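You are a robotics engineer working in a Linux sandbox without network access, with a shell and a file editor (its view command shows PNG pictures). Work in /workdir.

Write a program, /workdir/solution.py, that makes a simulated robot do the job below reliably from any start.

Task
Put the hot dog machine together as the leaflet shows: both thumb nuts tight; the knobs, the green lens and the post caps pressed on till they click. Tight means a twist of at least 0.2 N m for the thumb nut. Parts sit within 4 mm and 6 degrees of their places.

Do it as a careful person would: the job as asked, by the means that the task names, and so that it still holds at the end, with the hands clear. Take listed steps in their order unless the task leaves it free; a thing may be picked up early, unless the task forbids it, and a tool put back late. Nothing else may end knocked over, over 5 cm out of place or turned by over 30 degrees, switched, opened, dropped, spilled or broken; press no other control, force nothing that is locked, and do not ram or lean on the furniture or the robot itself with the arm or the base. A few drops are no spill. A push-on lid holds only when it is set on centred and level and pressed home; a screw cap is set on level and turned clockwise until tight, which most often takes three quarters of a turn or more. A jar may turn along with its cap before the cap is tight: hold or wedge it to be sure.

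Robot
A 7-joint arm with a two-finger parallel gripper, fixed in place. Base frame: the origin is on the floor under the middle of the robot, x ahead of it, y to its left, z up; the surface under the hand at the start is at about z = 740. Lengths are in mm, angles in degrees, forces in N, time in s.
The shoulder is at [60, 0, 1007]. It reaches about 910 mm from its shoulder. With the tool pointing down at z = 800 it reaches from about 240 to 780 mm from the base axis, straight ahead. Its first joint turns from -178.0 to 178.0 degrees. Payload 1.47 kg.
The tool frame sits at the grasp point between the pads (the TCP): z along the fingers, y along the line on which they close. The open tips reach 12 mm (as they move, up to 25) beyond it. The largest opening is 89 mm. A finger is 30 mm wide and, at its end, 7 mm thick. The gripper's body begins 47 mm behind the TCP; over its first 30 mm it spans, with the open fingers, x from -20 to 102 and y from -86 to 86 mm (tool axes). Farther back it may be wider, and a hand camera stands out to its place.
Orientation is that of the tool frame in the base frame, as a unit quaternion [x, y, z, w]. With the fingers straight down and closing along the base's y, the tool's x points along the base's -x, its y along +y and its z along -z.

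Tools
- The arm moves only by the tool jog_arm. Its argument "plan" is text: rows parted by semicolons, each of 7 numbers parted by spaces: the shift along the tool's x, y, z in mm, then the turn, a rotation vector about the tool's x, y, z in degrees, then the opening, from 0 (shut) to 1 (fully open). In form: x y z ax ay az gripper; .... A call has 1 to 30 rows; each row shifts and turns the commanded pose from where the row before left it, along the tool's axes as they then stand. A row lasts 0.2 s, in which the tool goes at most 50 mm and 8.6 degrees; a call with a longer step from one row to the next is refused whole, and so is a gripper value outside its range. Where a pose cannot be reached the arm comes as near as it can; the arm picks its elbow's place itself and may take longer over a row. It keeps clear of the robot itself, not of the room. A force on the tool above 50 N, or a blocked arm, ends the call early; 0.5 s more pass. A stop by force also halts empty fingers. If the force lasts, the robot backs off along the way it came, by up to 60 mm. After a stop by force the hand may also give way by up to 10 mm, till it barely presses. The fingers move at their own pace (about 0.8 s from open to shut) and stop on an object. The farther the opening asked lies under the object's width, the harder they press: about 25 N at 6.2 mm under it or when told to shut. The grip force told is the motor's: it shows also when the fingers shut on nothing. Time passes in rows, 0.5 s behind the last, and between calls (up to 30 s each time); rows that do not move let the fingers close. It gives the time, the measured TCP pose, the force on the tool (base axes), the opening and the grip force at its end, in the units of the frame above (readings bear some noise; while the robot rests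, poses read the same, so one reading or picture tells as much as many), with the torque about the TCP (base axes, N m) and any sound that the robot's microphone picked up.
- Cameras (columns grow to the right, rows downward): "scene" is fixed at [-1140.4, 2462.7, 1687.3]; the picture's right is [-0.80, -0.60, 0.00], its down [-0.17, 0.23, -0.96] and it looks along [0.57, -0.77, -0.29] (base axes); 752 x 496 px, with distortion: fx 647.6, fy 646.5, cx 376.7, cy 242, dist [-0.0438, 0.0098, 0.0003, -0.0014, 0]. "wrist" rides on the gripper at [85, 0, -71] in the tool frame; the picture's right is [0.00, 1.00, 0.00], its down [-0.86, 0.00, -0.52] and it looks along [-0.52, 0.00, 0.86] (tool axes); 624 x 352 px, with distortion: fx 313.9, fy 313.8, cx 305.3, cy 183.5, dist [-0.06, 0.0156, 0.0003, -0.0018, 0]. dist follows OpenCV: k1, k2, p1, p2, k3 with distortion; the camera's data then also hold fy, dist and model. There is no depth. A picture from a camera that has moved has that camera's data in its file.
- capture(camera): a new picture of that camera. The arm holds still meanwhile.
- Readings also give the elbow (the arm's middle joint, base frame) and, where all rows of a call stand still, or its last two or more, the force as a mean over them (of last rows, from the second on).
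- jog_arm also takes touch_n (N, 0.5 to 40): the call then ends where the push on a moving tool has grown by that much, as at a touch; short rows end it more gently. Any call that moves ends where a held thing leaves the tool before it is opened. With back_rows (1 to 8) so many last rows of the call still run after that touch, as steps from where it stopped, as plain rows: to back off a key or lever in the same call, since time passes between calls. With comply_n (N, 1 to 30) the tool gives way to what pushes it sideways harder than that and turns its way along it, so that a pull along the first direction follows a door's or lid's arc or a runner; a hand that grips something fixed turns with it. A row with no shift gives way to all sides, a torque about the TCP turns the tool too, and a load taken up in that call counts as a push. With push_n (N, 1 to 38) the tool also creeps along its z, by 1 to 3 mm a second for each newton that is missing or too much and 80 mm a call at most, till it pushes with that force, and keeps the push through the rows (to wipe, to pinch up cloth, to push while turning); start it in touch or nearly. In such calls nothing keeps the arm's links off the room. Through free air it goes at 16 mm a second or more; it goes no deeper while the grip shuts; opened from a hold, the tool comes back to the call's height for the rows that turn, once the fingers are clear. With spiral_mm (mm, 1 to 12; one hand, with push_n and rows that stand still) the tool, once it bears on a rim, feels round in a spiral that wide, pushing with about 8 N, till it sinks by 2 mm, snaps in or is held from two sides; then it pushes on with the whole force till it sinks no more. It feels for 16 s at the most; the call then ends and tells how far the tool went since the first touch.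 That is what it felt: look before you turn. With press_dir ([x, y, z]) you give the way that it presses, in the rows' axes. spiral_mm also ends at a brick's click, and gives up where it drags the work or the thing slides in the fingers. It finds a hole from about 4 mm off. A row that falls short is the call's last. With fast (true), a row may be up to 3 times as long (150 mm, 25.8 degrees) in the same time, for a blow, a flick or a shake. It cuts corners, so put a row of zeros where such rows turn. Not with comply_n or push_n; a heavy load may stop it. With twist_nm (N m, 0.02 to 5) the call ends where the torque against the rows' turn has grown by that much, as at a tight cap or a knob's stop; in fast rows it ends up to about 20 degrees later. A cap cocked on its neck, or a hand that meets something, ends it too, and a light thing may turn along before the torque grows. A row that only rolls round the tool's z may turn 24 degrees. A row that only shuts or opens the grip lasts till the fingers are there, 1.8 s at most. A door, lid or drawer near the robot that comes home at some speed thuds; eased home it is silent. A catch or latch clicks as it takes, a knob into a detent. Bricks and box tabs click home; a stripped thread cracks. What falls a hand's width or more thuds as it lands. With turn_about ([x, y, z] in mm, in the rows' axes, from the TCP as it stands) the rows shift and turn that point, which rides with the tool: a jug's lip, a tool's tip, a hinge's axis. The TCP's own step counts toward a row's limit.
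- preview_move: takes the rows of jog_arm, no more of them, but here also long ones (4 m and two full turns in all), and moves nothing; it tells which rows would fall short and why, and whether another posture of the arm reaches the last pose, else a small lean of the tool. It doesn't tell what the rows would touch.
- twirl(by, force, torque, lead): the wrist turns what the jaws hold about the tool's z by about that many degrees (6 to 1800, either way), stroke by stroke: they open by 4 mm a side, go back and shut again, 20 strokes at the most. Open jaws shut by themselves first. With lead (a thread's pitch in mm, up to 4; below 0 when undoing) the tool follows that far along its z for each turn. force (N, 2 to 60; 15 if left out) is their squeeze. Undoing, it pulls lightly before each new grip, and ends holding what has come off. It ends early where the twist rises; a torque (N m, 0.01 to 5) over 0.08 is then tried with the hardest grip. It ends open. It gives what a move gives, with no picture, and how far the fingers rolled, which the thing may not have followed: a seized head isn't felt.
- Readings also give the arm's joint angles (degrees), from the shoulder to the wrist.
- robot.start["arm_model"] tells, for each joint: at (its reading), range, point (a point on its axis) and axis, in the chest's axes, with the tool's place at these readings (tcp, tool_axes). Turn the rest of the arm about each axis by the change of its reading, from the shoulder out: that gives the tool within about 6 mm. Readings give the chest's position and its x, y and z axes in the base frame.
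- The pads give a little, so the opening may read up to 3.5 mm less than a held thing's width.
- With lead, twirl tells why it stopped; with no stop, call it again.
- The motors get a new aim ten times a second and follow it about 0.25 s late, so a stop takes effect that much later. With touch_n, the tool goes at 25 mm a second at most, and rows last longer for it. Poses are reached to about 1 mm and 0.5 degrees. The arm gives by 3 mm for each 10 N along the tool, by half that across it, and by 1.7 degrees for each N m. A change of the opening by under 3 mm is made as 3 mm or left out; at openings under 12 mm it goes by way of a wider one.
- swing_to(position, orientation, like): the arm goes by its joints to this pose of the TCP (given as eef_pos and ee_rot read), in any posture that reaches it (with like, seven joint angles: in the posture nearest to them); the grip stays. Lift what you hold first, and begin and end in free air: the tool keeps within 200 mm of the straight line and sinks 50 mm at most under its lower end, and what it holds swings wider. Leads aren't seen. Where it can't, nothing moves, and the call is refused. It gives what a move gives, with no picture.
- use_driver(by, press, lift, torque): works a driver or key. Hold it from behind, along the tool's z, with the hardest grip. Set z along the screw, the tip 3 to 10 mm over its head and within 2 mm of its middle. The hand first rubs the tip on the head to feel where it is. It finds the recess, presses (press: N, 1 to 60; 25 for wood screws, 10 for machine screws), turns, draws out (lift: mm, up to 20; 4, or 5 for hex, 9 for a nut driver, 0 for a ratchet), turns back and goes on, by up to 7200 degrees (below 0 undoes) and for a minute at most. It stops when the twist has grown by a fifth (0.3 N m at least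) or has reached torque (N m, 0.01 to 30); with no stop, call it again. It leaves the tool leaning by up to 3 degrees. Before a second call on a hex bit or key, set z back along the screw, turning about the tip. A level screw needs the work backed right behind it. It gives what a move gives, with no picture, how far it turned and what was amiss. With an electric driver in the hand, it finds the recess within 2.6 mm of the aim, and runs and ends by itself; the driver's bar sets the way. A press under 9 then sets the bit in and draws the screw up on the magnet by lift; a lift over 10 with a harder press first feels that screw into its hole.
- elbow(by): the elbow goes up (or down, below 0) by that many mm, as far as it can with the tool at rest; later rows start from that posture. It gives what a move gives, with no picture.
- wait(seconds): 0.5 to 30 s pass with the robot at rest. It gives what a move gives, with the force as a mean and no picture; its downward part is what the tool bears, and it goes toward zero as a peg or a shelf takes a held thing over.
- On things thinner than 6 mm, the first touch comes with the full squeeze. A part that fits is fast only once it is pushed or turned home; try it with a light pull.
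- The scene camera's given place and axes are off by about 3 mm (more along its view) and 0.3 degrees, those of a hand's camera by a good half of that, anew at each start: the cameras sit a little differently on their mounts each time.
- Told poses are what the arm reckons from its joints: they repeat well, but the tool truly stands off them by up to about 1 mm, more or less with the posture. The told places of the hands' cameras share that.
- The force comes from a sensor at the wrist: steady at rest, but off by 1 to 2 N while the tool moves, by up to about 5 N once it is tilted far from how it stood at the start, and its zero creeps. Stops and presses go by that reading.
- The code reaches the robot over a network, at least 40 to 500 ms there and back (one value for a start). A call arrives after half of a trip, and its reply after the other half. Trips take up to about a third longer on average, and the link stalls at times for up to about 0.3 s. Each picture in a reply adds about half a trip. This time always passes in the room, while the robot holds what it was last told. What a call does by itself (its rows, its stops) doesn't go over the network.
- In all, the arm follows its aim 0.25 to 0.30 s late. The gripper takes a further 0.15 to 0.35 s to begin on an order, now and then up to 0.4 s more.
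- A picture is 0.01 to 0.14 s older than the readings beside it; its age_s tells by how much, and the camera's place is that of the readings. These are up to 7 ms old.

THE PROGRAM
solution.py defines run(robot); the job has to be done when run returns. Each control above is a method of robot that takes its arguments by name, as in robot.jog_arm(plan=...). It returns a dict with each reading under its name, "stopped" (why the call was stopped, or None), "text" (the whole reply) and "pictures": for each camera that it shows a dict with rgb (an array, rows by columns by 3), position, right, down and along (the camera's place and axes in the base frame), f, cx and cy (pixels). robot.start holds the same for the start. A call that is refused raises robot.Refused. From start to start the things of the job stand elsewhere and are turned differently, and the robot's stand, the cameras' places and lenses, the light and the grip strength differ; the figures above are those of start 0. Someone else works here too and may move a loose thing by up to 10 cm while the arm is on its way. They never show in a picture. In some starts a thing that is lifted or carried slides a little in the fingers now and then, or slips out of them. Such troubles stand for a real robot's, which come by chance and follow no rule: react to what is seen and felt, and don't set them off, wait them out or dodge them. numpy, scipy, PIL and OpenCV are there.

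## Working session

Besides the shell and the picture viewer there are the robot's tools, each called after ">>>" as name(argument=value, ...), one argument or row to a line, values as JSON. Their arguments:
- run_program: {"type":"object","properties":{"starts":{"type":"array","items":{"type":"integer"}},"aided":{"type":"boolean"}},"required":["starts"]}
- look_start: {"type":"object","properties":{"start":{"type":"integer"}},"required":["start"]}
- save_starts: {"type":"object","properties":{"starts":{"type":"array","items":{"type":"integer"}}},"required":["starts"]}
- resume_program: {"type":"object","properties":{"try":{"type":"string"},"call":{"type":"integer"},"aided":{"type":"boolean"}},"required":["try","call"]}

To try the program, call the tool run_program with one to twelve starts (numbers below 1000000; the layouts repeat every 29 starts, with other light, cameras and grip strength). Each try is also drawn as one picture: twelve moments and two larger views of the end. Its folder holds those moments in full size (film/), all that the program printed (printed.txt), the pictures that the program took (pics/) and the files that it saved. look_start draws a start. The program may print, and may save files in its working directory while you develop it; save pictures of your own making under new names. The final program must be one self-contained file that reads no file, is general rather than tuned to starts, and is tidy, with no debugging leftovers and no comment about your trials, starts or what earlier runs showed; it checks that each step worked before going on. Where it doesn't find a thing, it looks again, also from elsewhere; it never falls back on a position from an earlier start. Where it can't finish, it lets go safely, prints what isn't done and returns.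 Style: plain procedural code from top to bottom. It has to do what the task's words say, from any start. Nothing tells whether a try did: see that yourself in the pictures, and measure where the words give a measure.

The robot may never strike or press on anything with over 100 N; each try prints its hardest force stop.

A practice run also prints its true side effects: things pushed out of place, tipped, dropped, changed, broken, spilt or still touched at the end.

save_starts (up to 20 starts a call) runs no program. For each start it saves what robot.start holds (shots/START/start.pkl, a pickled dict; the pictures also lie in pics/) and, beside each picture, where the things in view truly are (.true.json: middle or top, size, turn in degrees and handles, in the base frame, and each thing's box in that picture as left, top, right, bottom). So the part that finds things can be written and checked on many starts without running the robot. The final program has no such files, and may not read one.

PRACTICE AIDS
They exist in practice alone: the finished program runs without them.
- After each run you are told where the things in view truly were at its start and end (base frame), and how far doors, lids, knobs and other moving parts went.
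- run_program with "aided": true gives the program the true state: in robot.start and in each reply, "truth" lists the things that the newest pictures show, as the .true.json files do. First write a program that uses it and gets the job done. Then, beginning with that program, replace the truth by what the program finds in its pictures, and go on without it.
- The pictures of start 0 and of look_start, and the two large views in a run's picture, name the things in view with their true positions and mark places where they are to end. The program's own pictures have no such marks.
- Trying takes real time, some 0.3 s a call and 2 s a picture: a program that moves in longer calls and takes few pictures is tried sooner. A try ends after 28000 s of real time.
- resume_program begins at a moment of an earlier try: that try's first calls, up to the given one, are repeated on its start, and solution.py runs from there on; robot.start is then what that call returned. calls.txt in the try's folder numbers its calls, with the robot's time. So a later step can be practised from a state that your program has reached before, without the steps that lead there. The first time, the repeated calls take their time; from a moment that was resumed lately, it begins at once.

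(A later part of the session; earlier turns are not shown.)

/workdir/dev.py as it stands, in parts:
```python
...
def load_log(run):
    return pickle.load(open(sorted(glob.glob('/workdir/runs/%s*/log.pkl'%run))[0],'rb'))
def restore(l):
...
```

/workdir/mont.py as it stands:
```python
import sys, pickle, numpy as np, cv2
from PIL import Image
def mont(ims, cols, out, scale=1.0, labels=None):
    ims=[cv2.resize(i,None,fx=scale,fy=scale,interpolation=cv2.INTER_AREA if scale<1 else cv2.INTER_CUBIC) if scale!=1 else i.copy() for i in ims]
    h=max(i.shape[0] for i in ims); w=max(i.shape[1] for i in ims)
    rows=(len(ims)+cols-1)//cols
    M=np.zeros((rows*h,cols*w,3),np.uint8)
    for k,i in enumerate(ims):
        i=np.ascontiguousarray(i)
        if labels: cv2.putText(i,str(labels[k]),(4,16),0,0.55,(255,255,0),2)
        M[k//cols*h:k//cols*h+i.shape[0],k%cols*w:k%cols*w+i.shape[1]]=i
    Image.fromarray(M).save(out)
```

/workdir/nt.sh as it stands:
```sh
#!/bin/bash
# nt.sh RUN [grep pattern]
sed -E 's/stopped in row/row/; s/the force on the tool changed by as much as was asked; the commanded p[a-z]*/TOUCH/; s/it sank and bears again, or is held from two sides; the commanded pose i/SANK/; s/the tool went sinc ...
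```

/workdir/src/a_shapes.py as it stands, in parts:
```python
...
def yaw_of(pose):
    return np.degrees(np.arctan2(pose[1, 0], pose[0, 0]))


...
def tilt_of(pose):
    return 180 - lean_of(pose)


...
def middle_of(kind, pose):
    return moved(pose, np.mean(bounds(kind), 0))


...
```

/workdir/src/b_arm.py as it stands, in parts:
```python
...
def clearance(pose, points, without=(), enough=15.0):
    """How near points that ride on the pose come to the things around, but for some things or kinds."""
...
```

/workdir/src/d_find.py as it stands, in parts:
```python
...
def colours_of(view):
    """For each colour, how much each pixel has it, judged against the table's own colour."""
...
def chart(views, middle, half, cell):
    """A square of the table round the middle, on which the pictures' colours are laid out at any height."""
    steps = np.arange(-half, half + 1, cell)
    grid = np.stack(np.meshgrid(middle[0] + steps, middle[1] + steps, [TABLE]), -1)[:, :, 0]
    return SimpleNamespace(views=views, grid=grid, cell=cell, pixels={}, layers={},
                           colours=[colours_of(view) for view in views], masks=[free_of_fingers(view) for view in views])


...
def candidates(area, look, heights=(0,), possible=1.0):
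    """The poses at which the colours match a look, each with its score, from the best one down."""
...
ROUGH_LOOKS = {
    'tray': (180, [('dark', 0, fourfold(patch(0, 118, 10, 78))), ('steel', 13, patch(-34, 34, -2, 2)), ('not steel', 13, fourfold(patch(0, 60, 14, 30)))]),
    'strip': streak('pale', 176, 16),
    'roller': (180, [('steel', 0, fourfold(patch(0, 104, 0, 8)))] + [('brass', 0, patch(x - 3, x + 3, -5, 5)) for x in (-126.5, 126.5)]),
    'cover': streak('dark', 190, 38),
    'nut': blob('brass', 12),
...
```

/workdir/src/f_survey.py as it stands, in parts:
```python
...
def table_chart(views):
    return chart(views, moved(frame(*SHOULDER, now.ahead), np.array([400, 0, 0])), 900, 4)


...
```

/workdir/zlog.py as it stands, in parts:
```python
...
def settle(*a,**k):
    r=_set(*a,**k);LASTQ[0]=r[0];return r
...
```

```bash
cd /workdir && cat sh.py; cat crop.py; cat dev.py; ./nt.sh 023_start3 . 220 | sed -n '/== knob at \[ 746/,/examine knob/p'; ./nt.sh 023_start19 . 220 | sed -n '/== knob at \[ 535/,/examine knob/p'
```

```text
from dev import *
a=sys.argv[1:];raw='raw' in a;cols=2;sc=1.5
idx=[]
for x in a[1:]:
    if x=='raw':continue
    if x.startswith('c='): cols=int(x[2:])
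    elif x.startswith('s='): sc=float(x[2:])
    elif x.isdigit(): idx.append(int(x))
    else: idx.append(x)
show(a[0],idx,cols,sc,raw=raw)
"""crop.py RUN kind idx... : enlarged crops round the last-known thing of a kind (or x,y,z)"""
from dev import *
L=load_log(sys.argv[1]);ims=[];lab=[];half=int(os.environ.get('H',32));sc=int(os.environ.get('S',6))
for i in map(int,sys.argv[3:]):
    v=restore(L[i])
    if ',' in sys.argv[2]: p=np.array(eval(sys.argv[2]),float);T=[]
    else:
        T=[t for t in now.things if t.kind==sys.argv[2] and not t.done]
        t=now.held if any(now.held is t for t in T) else min(T,key=lambda t:np.linalg.norm(project(v,t.pose[None,:3,3])[0]-v.centre));p=middle_of(t.kind,t.pose);T=[t]
    c=project(v,p[None])[0].round().astype(int)
    for tt in ([],T) if os.environ.get('O') else ([],):
        im=np.pad(overlay(v,tt,sc),((half*sc,)*2,(half*sc,)*2,(0,0)));ims.append(im[c[1]*sc:(c[1]+2*half)*sc,c[0]*sc:(c[0]+2*half)*sc]);lab.append('%d %s'%(i,v.tag[:20]))
mont(ims,int(os.environ.get('C',4)),'/workdir/tmp/a.png',1,lab)
"""offline helpers: loads the sources into this namespace"""
import glob,pickle,json,os,sys,time
for _f in sorted(glob.glob('/workdir/src/[a-y]_*.py')): exec(compile(open(_f).read(),_f,'exec'))
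from mont import mont
np.set_printoptions(precision=2,suppress=True,linewidth=200)
def reset():
    now.mount=np.eye(4);now.things=[];now.held=None;now.daring=0;now.chance=np.random.default_rng(0)
def tpose(st):
    p=shift(*st['eef_pos']);p[:3,:3]=Rotation.from_quat(st['ee_rot']).as_matrix();return p
KIND={'hot dog machine':'machine','grease tray':'tray','steel roller':'roller','bearing strip':'strip','bearing cover':'cover','guard post':'post','guard pane':'pane','thumb nut':'nut','heat knob':'knob','lamp lens':'lens','post cap':'cap','guard rest':'holder'}
def from_truth(t):
    k=KIND.get(t['name'])
    if not k: return None
    x,y,z=t['centre'];a=t['yaw']
    p={'machine':frame(x,y,740,a)@shift(y=32.5),'strip':frame(x,y,740,a+90),'roller':frame(x,y,z,a),'cover':frame(x,y,740,a+90)@shift(y=-7),'post':frame(x,y,748,a),'pane':frame(x,y,748,a)}.get(k,frame(x,y,740,a))
    return SimpleNamespace(kind=k,pose=p,done=False,raw=t)
def survey_logs():
    for f in sorted(glob.glob('/workdir/runs/009_start*/log.pkl')+glob.glob('/workdir/runs/010_start*/log.pkl')):
        L=pickle.load(open(f,'rb'))['log'];th=[]
        for l in L:
            for t in l['truth'] or []:
                o=from_truth(t)
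                if o and not any(p.kind==o.kind and apart(p.pose,o.pose)<8 for p in th): th.append(o)
        vs=[]
        for l in L:
            v=make_view(l['pic'],l['state']['eef_pos'],l['state']['opening']);v.tag=l['tag'];v.q=l['state']['joint angles'];v.rgb=l['pic']['rgb'];vs.append(v)
        yield f.split('/')[-2],vs,th
def overlay(view,things,scale=2,crop=None):
    im=cv2.resize(np.clip(view.image,0,255).astype(np.uint8),None,fx=scale,fy=scale,interpolation=cv2.INTER_CUBIC)
    for t in things:
        P,A=edge_points(SHAPES[t.kind],moved(np.linalg.inv(t.pose),eye_of(view)));P=moved(t.pose,P);s=in_sight(view,P,t)
        for a in project(view,P[s]): cv2.circle(im,tuple(np.round(((a+.5)*scale-.5)*16).astype(int)),9,(0,255,255),-1,cv2.LINE_AA,4)
    return im
reset()
def load_log(run):
    return pickle.load(open(sorted(glob.glob('/workdir/runs/%s*/log.pkl'%run))[0],'rb'))
def restore(l):
    pic=dict(l['pic']);pic['rgb']=cv2.imdecode(pic['rgb'],1)[...,::-1]
    now.mount=l['mount'];v=make_view(pic,l['tool'][:3,3],l['opening']);now.held=None;now.things=[];now.table_colour=l['colour'];v.tag=l['tag'];v.truth=l['truth']
    for k,p,h,d in l['things']:
        t=SimpleNamespace(kind=k,pose=p,done=d,square=True,examined=False);now.things.append(t)
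        if k=='machine': now.machine=t
        if h: now.held=t;now.grasp=np.linalg.inv(v.tool)@p
    if hasattr(now,'machine'):
        p=now.machine.pose;now.ahead=bearing(p[:3,3])+(yaw_of(p)-bearing(p[:3,3]))%180-90
        if len(now.things)>1: now.outline=cv2.convexHull(np.vstack([moved(t.pose,skin_of(t.kind))[:,:2] for t in now.things[1:]]).astype(np.float32))
    return v
def show(run,idx,cols=2,scale=1.5,out='/workdir/tmp/a.png',raw=False):
    L=load_log(run);ims=[];lab=[]
    for i,l in enumerate(L):
        if (i in idx) or any(isinstance(k,str) and k in l['tag'] for k in idx):
            v=restore(l);ims.append(overlay(v,[] if raw else [t for t in now.things if t.kind!='stand'],scale));lab.append('%d %s'%(i,l['tag']))
    mont(ims,cols,out,1,lab)
def layout_truth(s):
    th=[]
    for f in glob.glob('/workdir/shots/%d/pics/*.true.json'%(s%29)):
        d=json.load(open(f));d=d['things'] if isinstance(d,dict) and 'things' in d else d
        for t in d:
            o=from_truth(t)
            if o and not any(p.kind==o.kind and apart(p.pose,o.pose)<8 for p in th): th.append(o)
    return th
def full_truth(name,th):
    return th+[o for o in layout_truth(int(name.split('start')[1])) if not any(p.kind==o.kind and apart(p.pose,o.pose)<8 for p in th)]
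470 1325 == knob at [ 746. -470. 740.] cost 39.0 open 50 roll 149 3 lean 38 38 do_step
475 1338 fit refit knob v70 [-0.2 -2.3 0. 0. 0. 0. ] q0.76
479 1343 fit refit knob v71 [ 0.1 -0.7 0. 0. 0. 0. ] q0.31
481 1345 held 33.6 F [-0.2, 0.9, -0.3]
483 1354 feel_down True [-0.3 0.4 -0.6 -0. 0.3 -0.2]
503 1414 examine knob [ 559. -143. 757.] v75 False q0.29
458 1326 == knob at [ 535. -545. 740.] cost 18.9 open 50 roll 106 5 lean 8 8 fit_part
464 1340 fit refit knob v70 [-2. -1.4 0. 0. 0. 0. ] q0.83
468 1345 fit refit knob v71 [-0. -0.9 0. 0. 0. -0. ] q0.75
470 1348 held 33.4 F [-1.3, -0.5, -0.4]
471 1348 . row 30: the held thing left the tool; the commanded pose is now the measured on {'heard': 'thud'} F [-1.1, -0.4, 0.0] M [0.06, -0.17, -0.01] open 0.0
471 1355 !! MISHAP the arm was stopped on its way tool [ 292. -248. 895.] open 0.0
478 1368 REFUSED swing_to it found no way there; nothing moved [-20.2 -63.1 -17.4 152.9 -22.7 68.2 19.5] [ 252. -210. 1052.]
490 1412 REFUSED swing_to it found no way there; nothing moved [ 8.2 -67.4 -42.8 173.7 -41. 72.1 142.4] [234. -95. 858.]
491 1412 examine knob [ 222. -105. 757.] v75 False q0.21
```

```bash
cd /workdir && python3 sh.py 023_start3 70 71 72 73 74 c=3 && cp tmp/a.png tmp/a1.png && python3 sh.py 023_start8 59 60 61 62 63 c=3 && cp tmp/a.png tmp/a2.png
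```

```text
(no output)
```

View /workdir/tmp/a1.png

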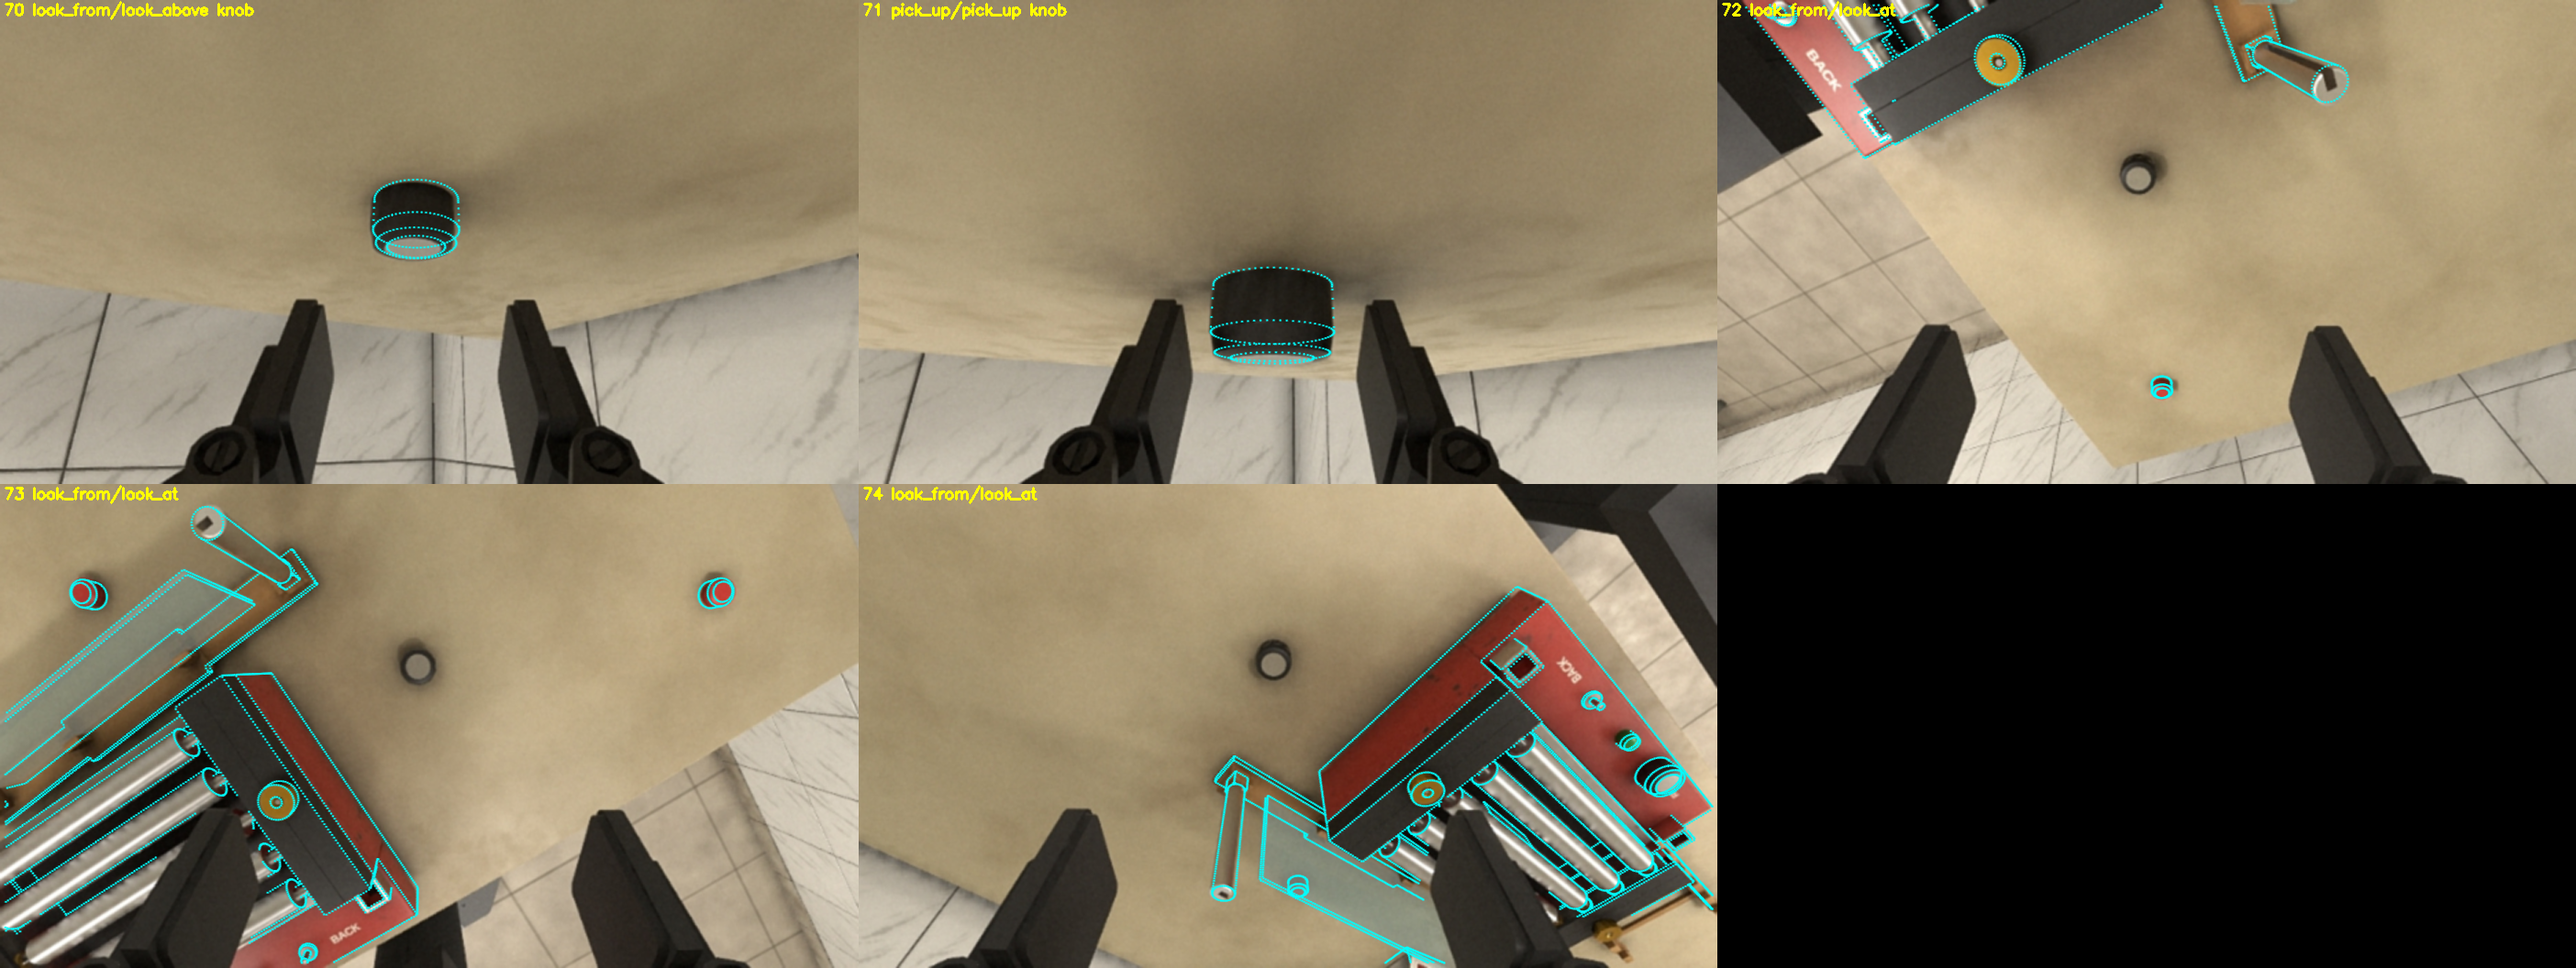

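View /workdir/tmp/a2.png

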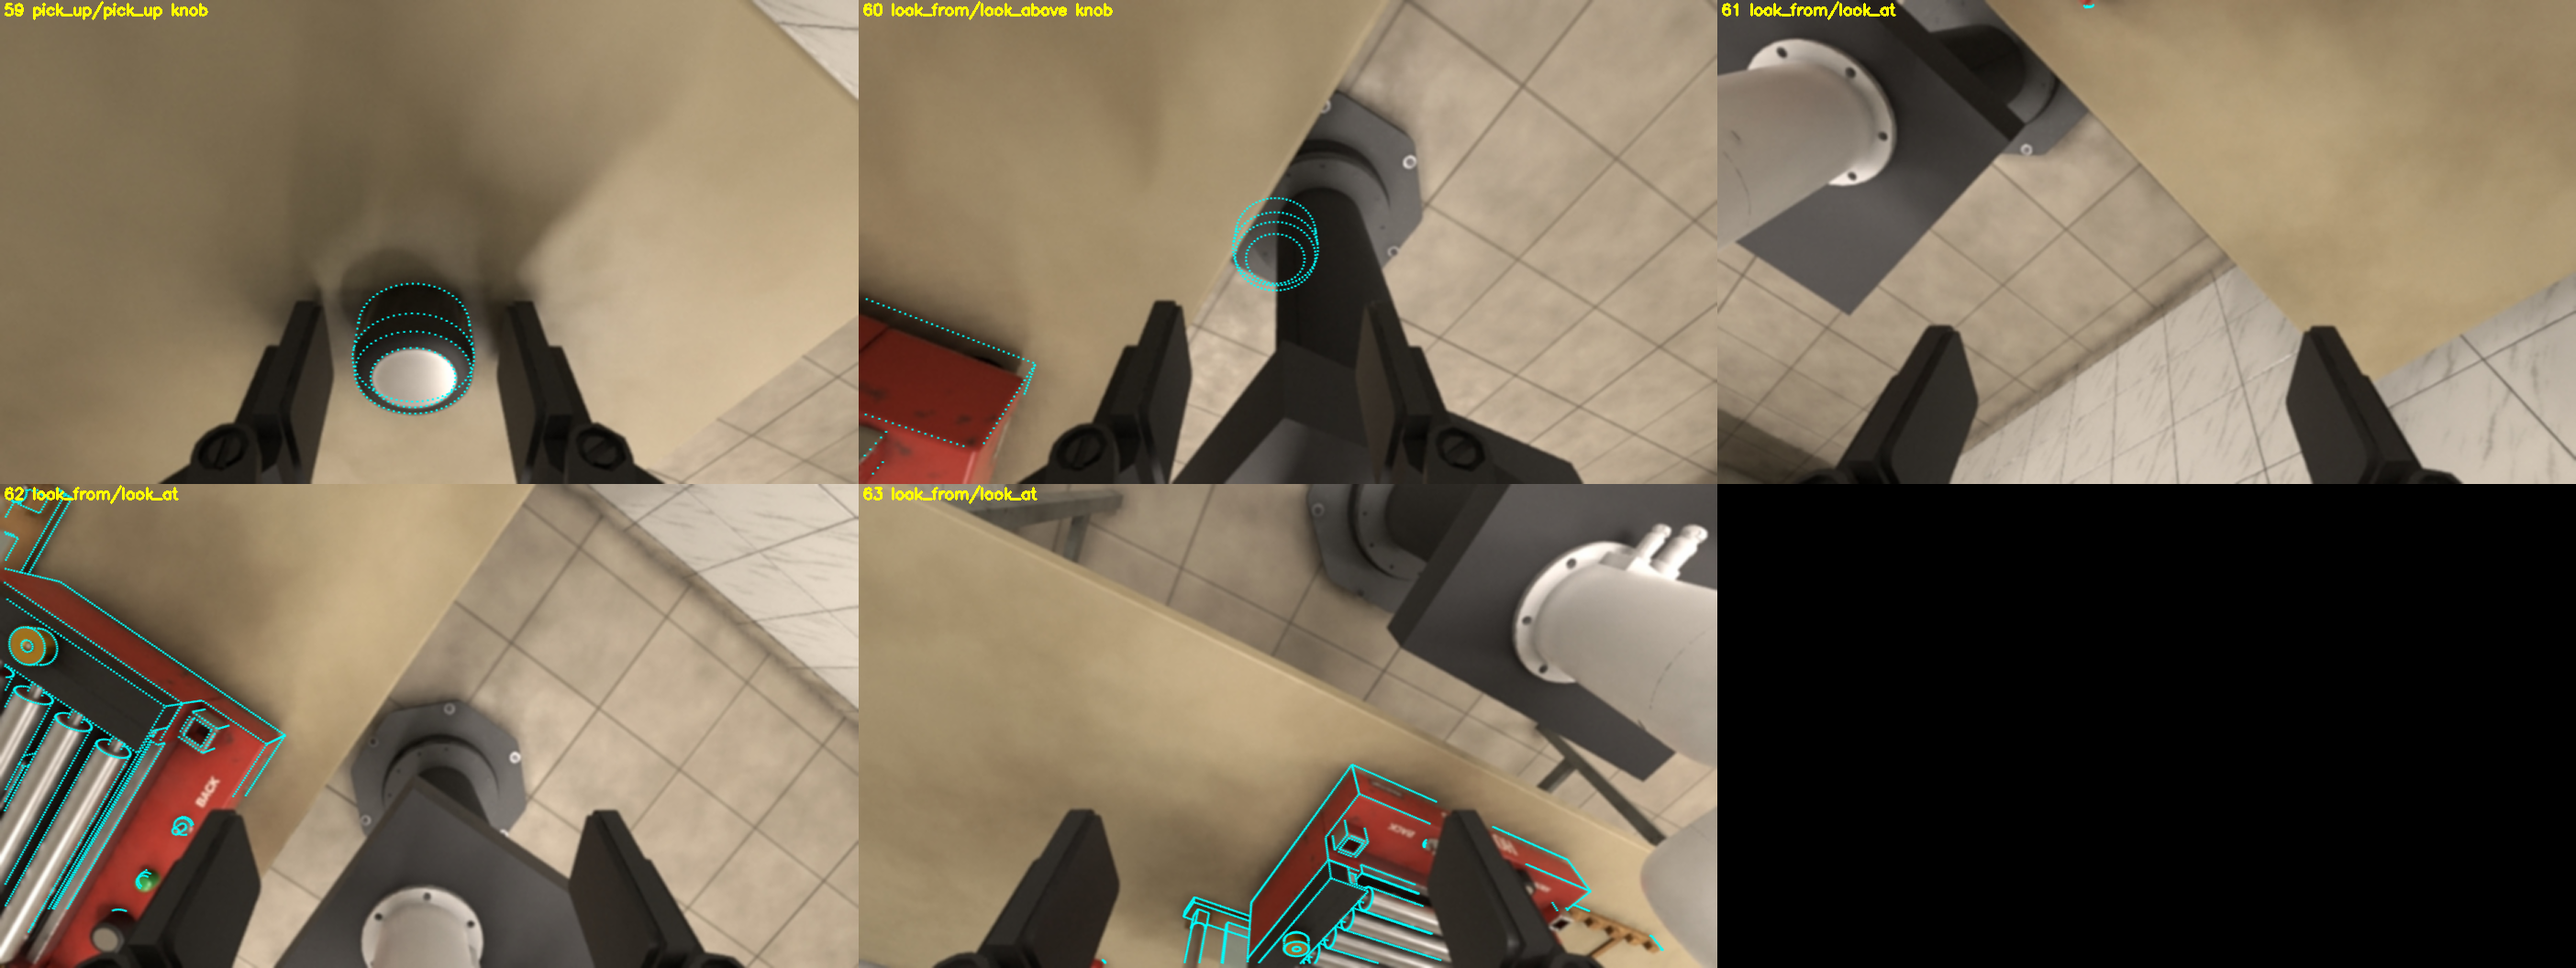

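```bash
cd /workdir && python3 - <<'E'
from dev import *
for r,nm in (('023_start19','heat knob'),('023_start23','steel roller'),('023_start8','heat knob')):
    L=load_log(r);last=None
    for i,l in enumerate(L):
        T=sorted((tuple(t['centre']),t['yaw'],t['tilt']) for t in l['truth'] or [] if t['name']==nm and (t['centre'][2]<800))
        if T and T!=last and (i>66 or r!='023_start19'): print(r,i,T[:3]); last=T
E
./nt.sh 023_start23 . 200 | sed -n '/MISHAP the roller is not/,+14p'; ./nt.sh 023_start23 'find roller|fit refit roller|== roller' 200
```

```text
023_start19 67 [((683.0, -126.0, 750.0), 143.0, 0)]
023_start23 0 [((382.0, 436.0, 764.0), -1.0, 5), ((383.0, 480.0, 764.0), -1.0, 5), ((385.0, 570.0, 764.0), -1.0, 5)]
023_start23 33 [((382.0, 436.0, 764.0), -1.0, 5), ((383.0, 480.0, 764.0), -1.0, 4), ((385.0, 570.0, 764.0), -1.0, 5)]
023_start23 34 [((383.0, 480.0, 764.0), -1.0, 6), ((385.0, 570.0, 764.0), -1.0, 6), ((386.0, 612.0, 764.0), -1.0, 6)]
023_start23 36 [((385.0, 570.0, 764.0), -1.0, 6), ((386.0, 611.0, 764.0), -1.0, 6), ((466.0, 524.0, 763.0), -2.0, 13)]
023_start23 38 [((385.0, 570.0, 764.0), -1.0, 6), ((466.0, 524.0, 763.0), -2.0, 13)]
023_start23 40 [((466.0, 524.0, 763.0), -2.0, 13)]
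023_start8 0 [((670.0, 110.0, 750.0), 168.0, 0)]
214 520 !! MISHAP the roller is not where it was tool [489. 522. 931.] open 88.9
247 575 !! MISHAP no roller was found tool [ 333. 503. 1128.] open 88.9
270 624 !! MISHAP no roller was found tool [ 331. 446. 1128.] open 88.9
293 674 !! MISHAP no roller was found tool [ 284. 498. 1128.] open 88.9
316 721 !! MISHAP no roller was found tool [ 302. 399. 1128.] open 88.9
323 752 REFUSED swing_to it found no way there; nothing moved [ -4.1 -43.5 -0.1 129.9 -0.1 77.7 0.2] [ 373. -23. 1138.]
339 770 !! MISHAP no roller was found tool [ 306. 518. 1128.] open 88.9
346 801 REFUSED swing_to it found no way there; nothing moved [-12.1 -47.4 -0.2 131.9 0. 79.6 0. ] [ 347. -63. 1138.]
362 821 !! MISHAP no roller was found tool [ 219. 524. 1127.] open 88.9
369 851 REFUSED swing_to it found no way there; nothing moved [ 1.2 -54.5 -0.1 134.7 0. 83.8 0. ] [ 318. 5. 1138.]
373 858 REFUSED swing_to it found no way there; nothing moved [-19.6 -54.5 -10.3 133.6 -12.1 84.8 13.4] [ 261. -173. 1138.]
385 874 !! MISHAP no roller was found tool [ 308. 377. 1127.] open 88.9
392 904 REFUSED swing_to it found no way there; nothing moved [ -2.3 -48.6 -0.1 132.1 -0.2 80.6 0.1] [ 347. -12. 1138.]
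408 923 !! MISHAP no roller was found tool [ 219. 401. 1128.] open 88.9
431 973 !! MISHAP no roller was found tool [ 313. 465. 1128.] open 88.9
 28 37 find roller 5/5 [([382, 480, 764], 179), ([382, 436, 764], 179), ([384, 570, 764], 179), ([385, 614, 764], 180), ([465, 525, 764], 176)]
138 341 == roller at [382. 436. 764.] cost 9.8 open 34 roll -55 52 lean 0 0 fit_part
142 353 fit refit roller v32 [-0.5 -1.1 0. 0. 0. 0.5] q0.79
146 359 fit refit roller v33 [ 0. 1.3 0. 0. 0. -0.6] q0.77
156 380 == roller at [382. 480. 764.] cost 12.8 open 40 roll -57 59 lean 0 10 fit_part
160 394 fit refit roller v34 [-0.5 0.4 0. 0. 0. -0. ] q0.81
164 400 fit refit roller v35 [ 0. 0.1 0. 0. 0. -0. ] q0.78
174 422 == roller at [385. 614. 764.] cost 14.3 open 34 roll -62 62 lean 0 10 fit_part
178 437 fit refit roller v36 [-0.8 0.6 0. 0. 0. 0.1] q0.65
182 444 fit refit roller v37 [-0. 1.2 0. 0. 0. 0.2] q0.35
193 469 == roller at [384. 570. 764.] cost 17.8 open 31 roll -63 64 lean 10 10 fit_part
196 482 fit refit roller v38 [-1.1 -0.2 0. 0. 0. -0. ] q0.83
200 488 fit refit roller v39 [ 0. 0.2 0. 0. 0. -0. ] q0.97
211 511 == roller at [465. 525. 764.] cost 17.2 open 40 roll -55 63 lean 0 10 fit_part
214 520 fit refit roller v40 [-2.7 1.9 0. 0. 0. 1.2] q0.53
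```

```bash
cd /workdir && python3 sh.py 023_start19 72 73 74 c=3 s=1.2 && cp tmp/a.png tmp/a1.png
```

```text
(no output)
```

View /workdir/tmp/a1.png

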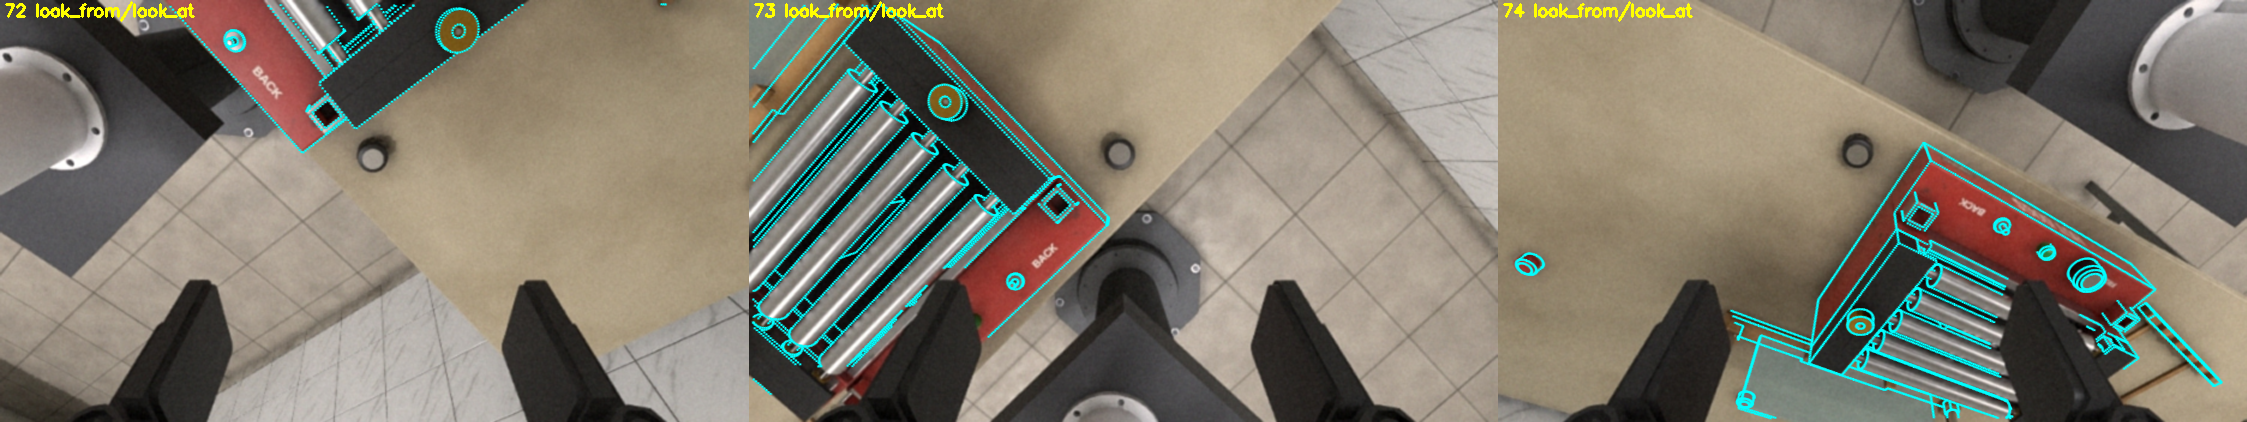

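```bash
cd /workdir && python3 sh.py 023_start23 40 41 42 43 c=2 s=1.5 && cp tmp/a.png tmp/a2.png
```

```text
(no output)
```

View /workdir/tmp/a2.png

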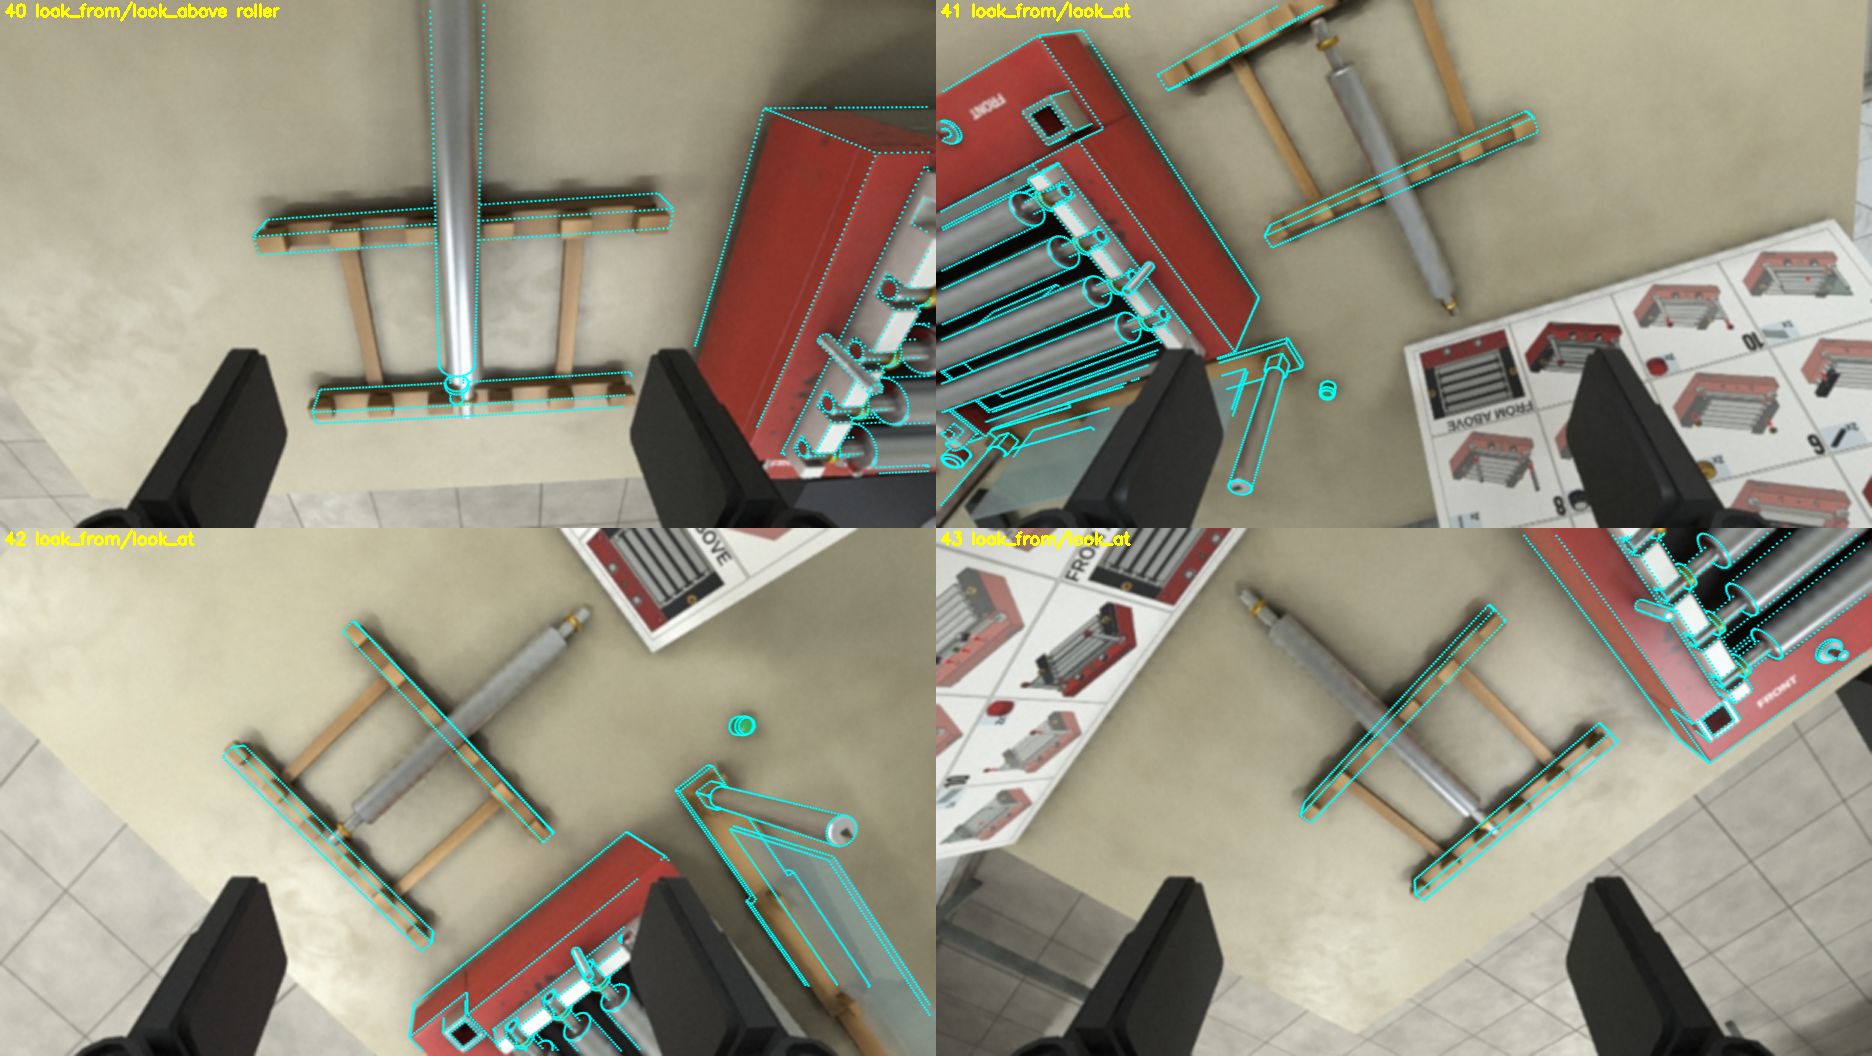

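```bash
cd /workdir && cat t34.py ex.py; cat > t36.py <<'E'
from dev import *
run,kind,i0,n=sys.argv[1],sys.argv[2],int(sys.argv[3]),int(sys.argv[4]);spot=np.array(eval(sys.argv[5]),float)
L=load_log(run);V=[restore(L[i]) for i in range(i0,i0+n)]
area=chart(V,spot,300,3) if n==3 else table_chart(V)
for heights in ([12],range(20,150,10)):
    for sc,m in islice(candidates(area,ROUGH_LOOKS[kind],heights),5):
        t=time.time();q,p=settle(V,kind,m,(7,4,2.5,1.5))
        print('%.2f'%sc,m[:3,3].round(),round(yaw_of(m)),'clr %.1f'%clearance(m,np.eye(3)[[2]]*3,('rack','holder')),'q%.2f'%q,p and (middle_of(kind,p.pose).round(),round(tilt_of(p.pose))),'%.1fs'%(time.time()-t))
E
python3 t36.py 023_start23 roller 41 3 465,525,764
```

```text
"""offline: sift on the logged search views (runs of look_at views)"""
from dev import *
NAME={v:k for k,v in KIND.items()}
for run in sys.argv[1:]:
    L=load_log(run);i=0;seen=set()
    while i<len(L):
        if 'look_at' in L[i]['tag'] and i+2<len(L) and 'look_at' in L[i+2]['tag']:
            kind=L[i]['tag'].split()[-1];V=[restore(l) for l in L[i:i+3]];c=np.mean([v.tool[:3,3] for v in V],0)
            T={tuple(t['centre']):t for v in V for t in v.truth or [] if t['name']==NAME.get(kind)}
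            T=[t for t in T.values() if not any(o.kind==kind and np.linalg.norm(middle_of(kind,o.pose)-t['centre'])<15 for o in now.things)]
            key=str([t['centre'] for t in T])
            if c[2]>1000 and key not in seen:
                seen.add(key);t0=time.time();area=chart(V,c,300,3);M=list(islice(sift(area,kind,c),1))
                print(run,i,kind,'truth',[(t['centre'],t['yaw'],t['tilt']) for t in T],'t %.0f'%(time.time()-t0))
                for m in M[:3]:
                    q,p=settle(V,kind,m)
                    if p: print('    ',middle_of(kind,p.pose).round(),'yaw %.0f tilt %.0f q %.2f'%(yaw_of(p.pose),tilt_of(p.pose),q),p.square)
            i+=3
        else: i+=1
"""ex.py RUN kind idx x y z yaw: replays settle on three views, prints options"""
from dev import *
L=load_log(sys.argv[1]);kind=sys.argv[2];i=int(sys.argv[3]);V=[restore(L[j]) for j in (i,i+1,i+2)];x,y,z,a=map(float,sys.argv[4:8])
t0=time.time();q,p=settle(V,kind,frame(x,y,z,a));print('q %.2f'%q,'%.1fs'%(time.time()-t0))
if p: print(middle_of(kind,p.pose),'yaw %.0f tilt %.0f'%(yaw_of(p.pose),tilt_of(p.pose)),'col %.2f'%coloured(V,p),'fit %.2f'%fit(V,p,[1,1,0,0,0,0],(1.5,))[1])
print([(t['centre'],t['yaw'],t['tilt']) for t in V[1].truth or [] if KIND.get(t['name'])==kind])
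if len(sys.argv)>8:
    ims=[];h=int(sys.argv[8]);sc=max(1,round(230/h))
    for tt in ([],[p] if p else []):
        for v in V:
            c=project(v,np.array([[x,y,z]]))[0].round().astype(int);im=np.pad(overlay(v,tt,sc),((h*sc,)*2,(h*sc,)*2,(0,0)));ims.append(im[c[1]*sc:(c[1]+2*h)*sc,c[0]*sc:(c[0]+2*h)*sc])
    mont(ims,3,'/workdir/tmp/a.png',1,['']*6)
```

```bash
cd /workdir && cat > t37.py <<'E'
from dev import *
run=sys.argv[1];L=load_log(run);cols=sys.argv[2].split(',');ims=[];lab=[]
for i in map(int,sys.argv[3:]):
    v=restore(L[i]);C=colours_of(v);ims.append(np.clip(v.image,0,255).astype(np.uint8));lab.append(str(i))
    for c in cols: ims.append(np.repeat((C[c]*255).astype(np.uint8)[...,None],3,2));lab.append(c)
mont(ims,len(cols)+1,'/workdir/tmp/a.png',1,lab)
E
python3 t37.py 023_start23 steel,brass 41 42 43
```

```text
(no output)
```

View /workdir/tmp/a.png

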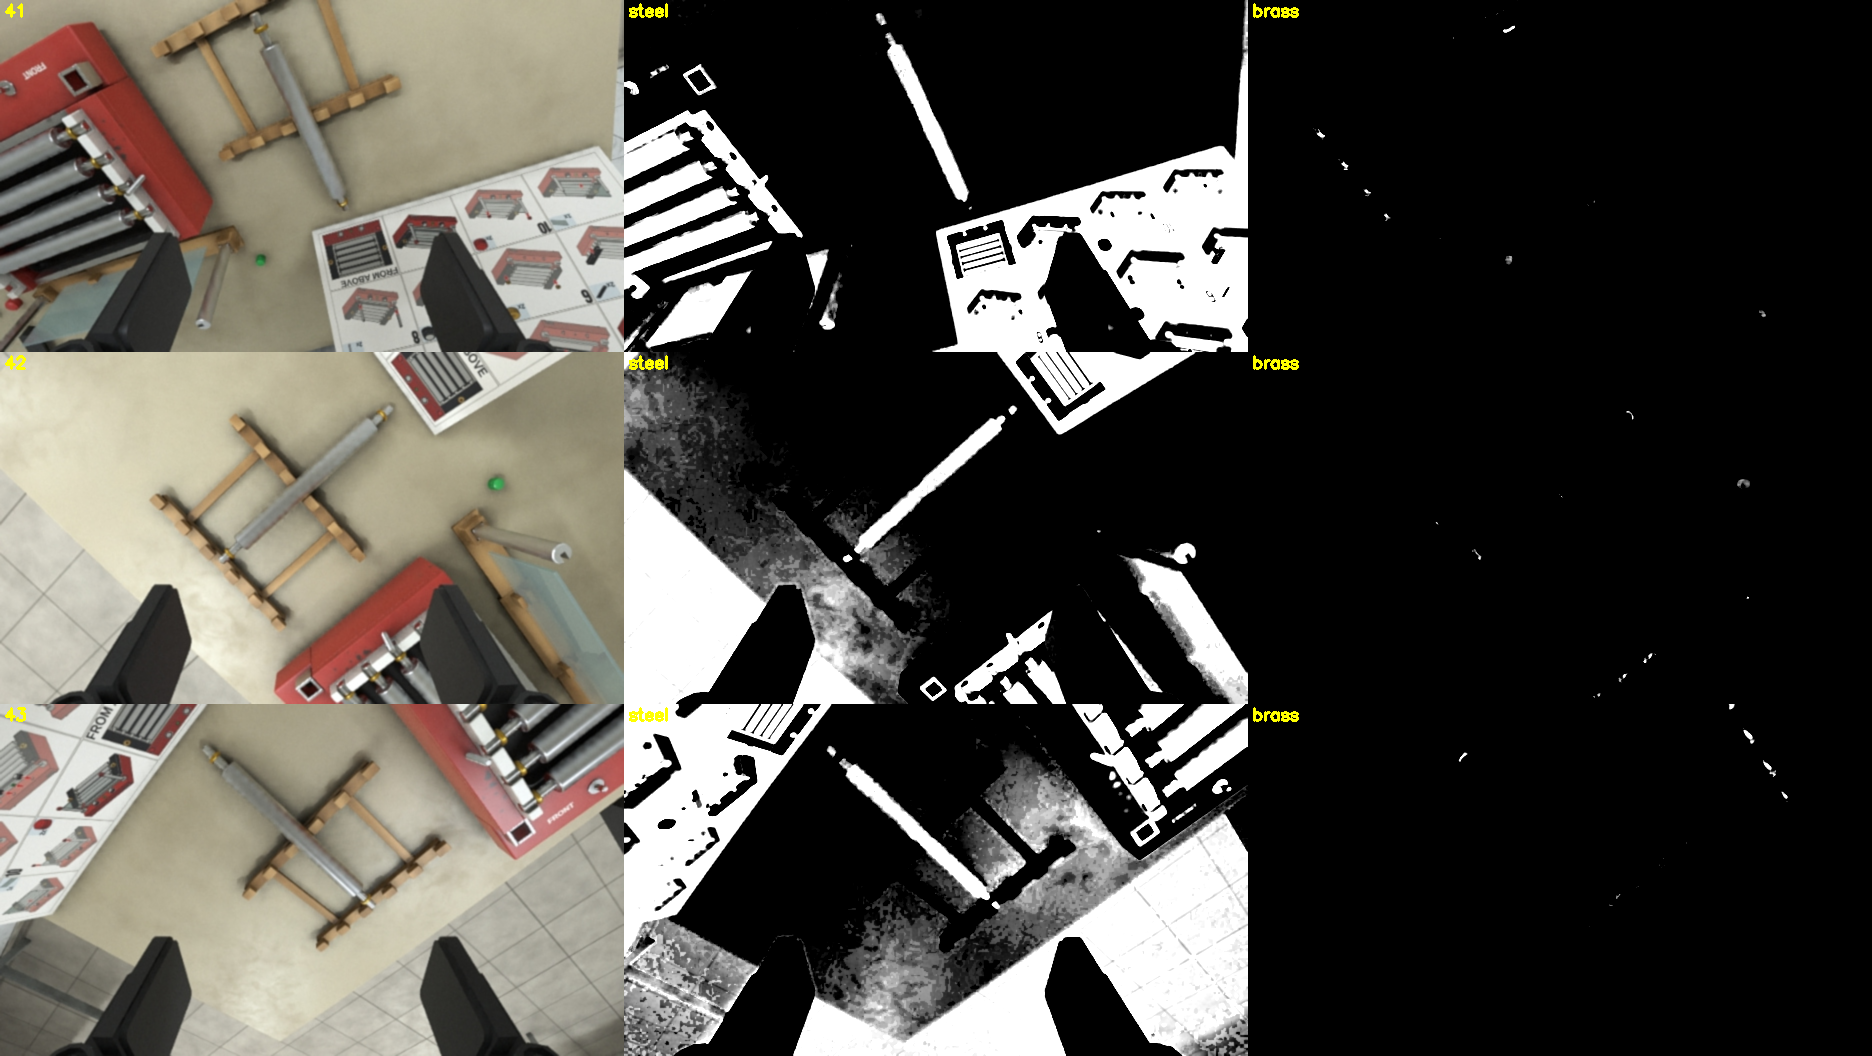

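```bash
cd /workdir && ./nt.sh 023_start8 . 220 | sed -n '1,32p' | cut -c1-200; ./nt.sh 023_start8 . 220 | sed -n '/== lens/,/== knob/p' | head -24; python3 sh.py 023_start8 42 43 46 47 c=2 s=1.4
```

```text
 6 8 fit find_machine machine v1 [-3.7 -2.7 0. 0. 0. -1.1] q0.54
 28 35 fit survey machine v10 [ 1.5 0.7 0. 0. 0. -0.2] q0.80
 28 35 find holder 1/1 [([604, 31, 740], 88)]
 28 35 fit find_standing post v10 [ 1.4 -1. 0. 0.1 -0.6 0. ] q0.66
 28 35 fit find_standing post v10 [-0. 0.3 0. 0.1 0.1 0. ] q0.59
 28 35 fit find_standing post v10 [ 0.3 0.4 0. -0.7 -0.8 -0. ] q0.32
 28 35 fit find_standing post v10 [ 0.5 0.1 0. 0.6 -0.8 0. ] q0.35
 28 35 find holder 1/1 [([603, 31, 740], 89)]
 28 35 fit find_standing pane v10 [ 1.4 -1.5 0. 0.2 -0. -0.1] q0.57
 28 35 fit find_standing pane v10 [ 3.7 -7.9 0. -4.5 0. -0.1] q0.26
 28 35 find tray 1/1 [([401, -231, 740], 0)]
 28 35 find strip 2/2 [([413, 521, 740], 173), ([485, 588, 740], 4)]
 28 35 find roller 5/5 [([435, 414, 764], -180), ([435, 456, 764], -180), ([435, 370, 764], -180), ([435, 324, 764], -180), ([435, 280, 764], 180)]
 28 35 find cover 2/2 [([415, -473, 740], -3), ([380, -372, 740], -7)]
 28 35 find nut 2/2 [([738, -205, 740], 0), ([575, -298, 740], 0)]
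 28 35 find lens 1/1 [([659, 169, 740], 0)]
 28 35 find knob 2/2 [([355, -539, 740], 0), ([225, -228, 740], 0)]
 28 35 find cap 2/2 [([801, -252, 740], 0), ([714, -368, 740], 0)]
 50 114 fit survey machine v17 [-0.3 0.4 0. 0. 0. 0. ] q0.80
 50 114 == tray at [ 401. -231. 740.] cost 5.4 open 28 roll 34 81 lean 0 0 fit_part
 53 129 fit refit tray v18 [1.1 0.5 0. 0. 0. 0.1] q0.84
 57 134 fit refit tray v19 [ 0.6 -0.1 0. 0. 0. -0.3] q0.48
 59 137 held 12.1 F [0.2, -0.2, -3.6]
 62 150 feel_down True [-0.1 -0.1 -0. 0.2 0.2 -0.1]
 67 158 feel_down True excess -0.3
 68 158 == strip at [413. 521. 740.] cost 12.2 open 28 roll -61 -25 lean 0 0 fit_part
 73 171 fit refit strip v20 [-0.4 -0.7 0. 0. 0. -0.1] q0.84
 77 176 fit refit strip v21 [0.2 0.6 0. 0. 0. 0.1] q0.73
 79 179 held 12.1 F [0.2, -0.2, -1.1]
 81 189 feel_down True [ 0.3 0.1 -0. -0. -0. -0.2]
 86 196 feel_down True excess -0.2
 87 197 == strip at [485. 588. 740.] cost 12.9 open 28 roll 129 10 lean 0 0 fit_part
314 985 == lens at [659. 169. 740.] cost 27.1 open 32 roll -45 1 lean 0 0 fit_part
317 992 fit refit lens v42 [-0.1 0.1 0. 0. 0. 0. ] q0.83
320 998 !! MISHAP the fingers met something beside the lens tool [667. 165. 778.] open 31.9
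340 1042 examine lens [660. 169. 746.] v46 True [659. 169. 746.] yaw -1 tilt 0 True q0.87
340 1042 == lens at [659. 169. 740.] cost 27.6 open 32 roll -46 30 lean 0 0 fit_part
343 1051 fit refit lens v49 [-0.4 0.1 0. 0. 0. 0. ] q0.83
347 1058 !! MISHAP the fingers met something beside the lens tool [667. 164. 778.] open 31.9
367 1100 examine lens [660. 169. 746.] v53 True [659. 169. 746.] yaw -4 tilt 0 True q0.86
367 1100 == lens at [659. 169. 740.] cost 29.5 open 32 roll -64 16 lean 0 0 fit_part
371 1109 fit refit lens v56 [ 0. 0.5 0. 0. 0. -0. ] q0.83
376 1115 fit refit lens v57 [-0.6 -0.1 0. 0. 0. -0. ] q0.78
378 1118 held 16.1 F [-0.8, 0.4, -1.1]
382 1129 feel_down True [ 0.3 -0.1 7.3 0. 0.1 -0.3]
383 1129 . {'push_n': 10, 'spiral_mm': 3} row 8: SANK {'went': [-0.7, 0.0, -6.4], 'heard': 'snap'} F [-0.4, 0.8, -0.6] M [-0.02, -0.15, 0.0] open 15.6
383 1132 push_down None [-0.3 0.2 0.7 0.1 0.2 -0.5]
388 1140 feel_down True excess 1.7
389 1140 . {'push_n': 30} F [-13.4, -2.9, 31.3] M [-0.05, 0.28, 0.01] open 0.0
389 1142 push_down None excess 1.0
390 1143 == knob at [ 355. -539. 740.] cost 12.7 open 50 roll 1 5 lean 0 0 fit_part
```

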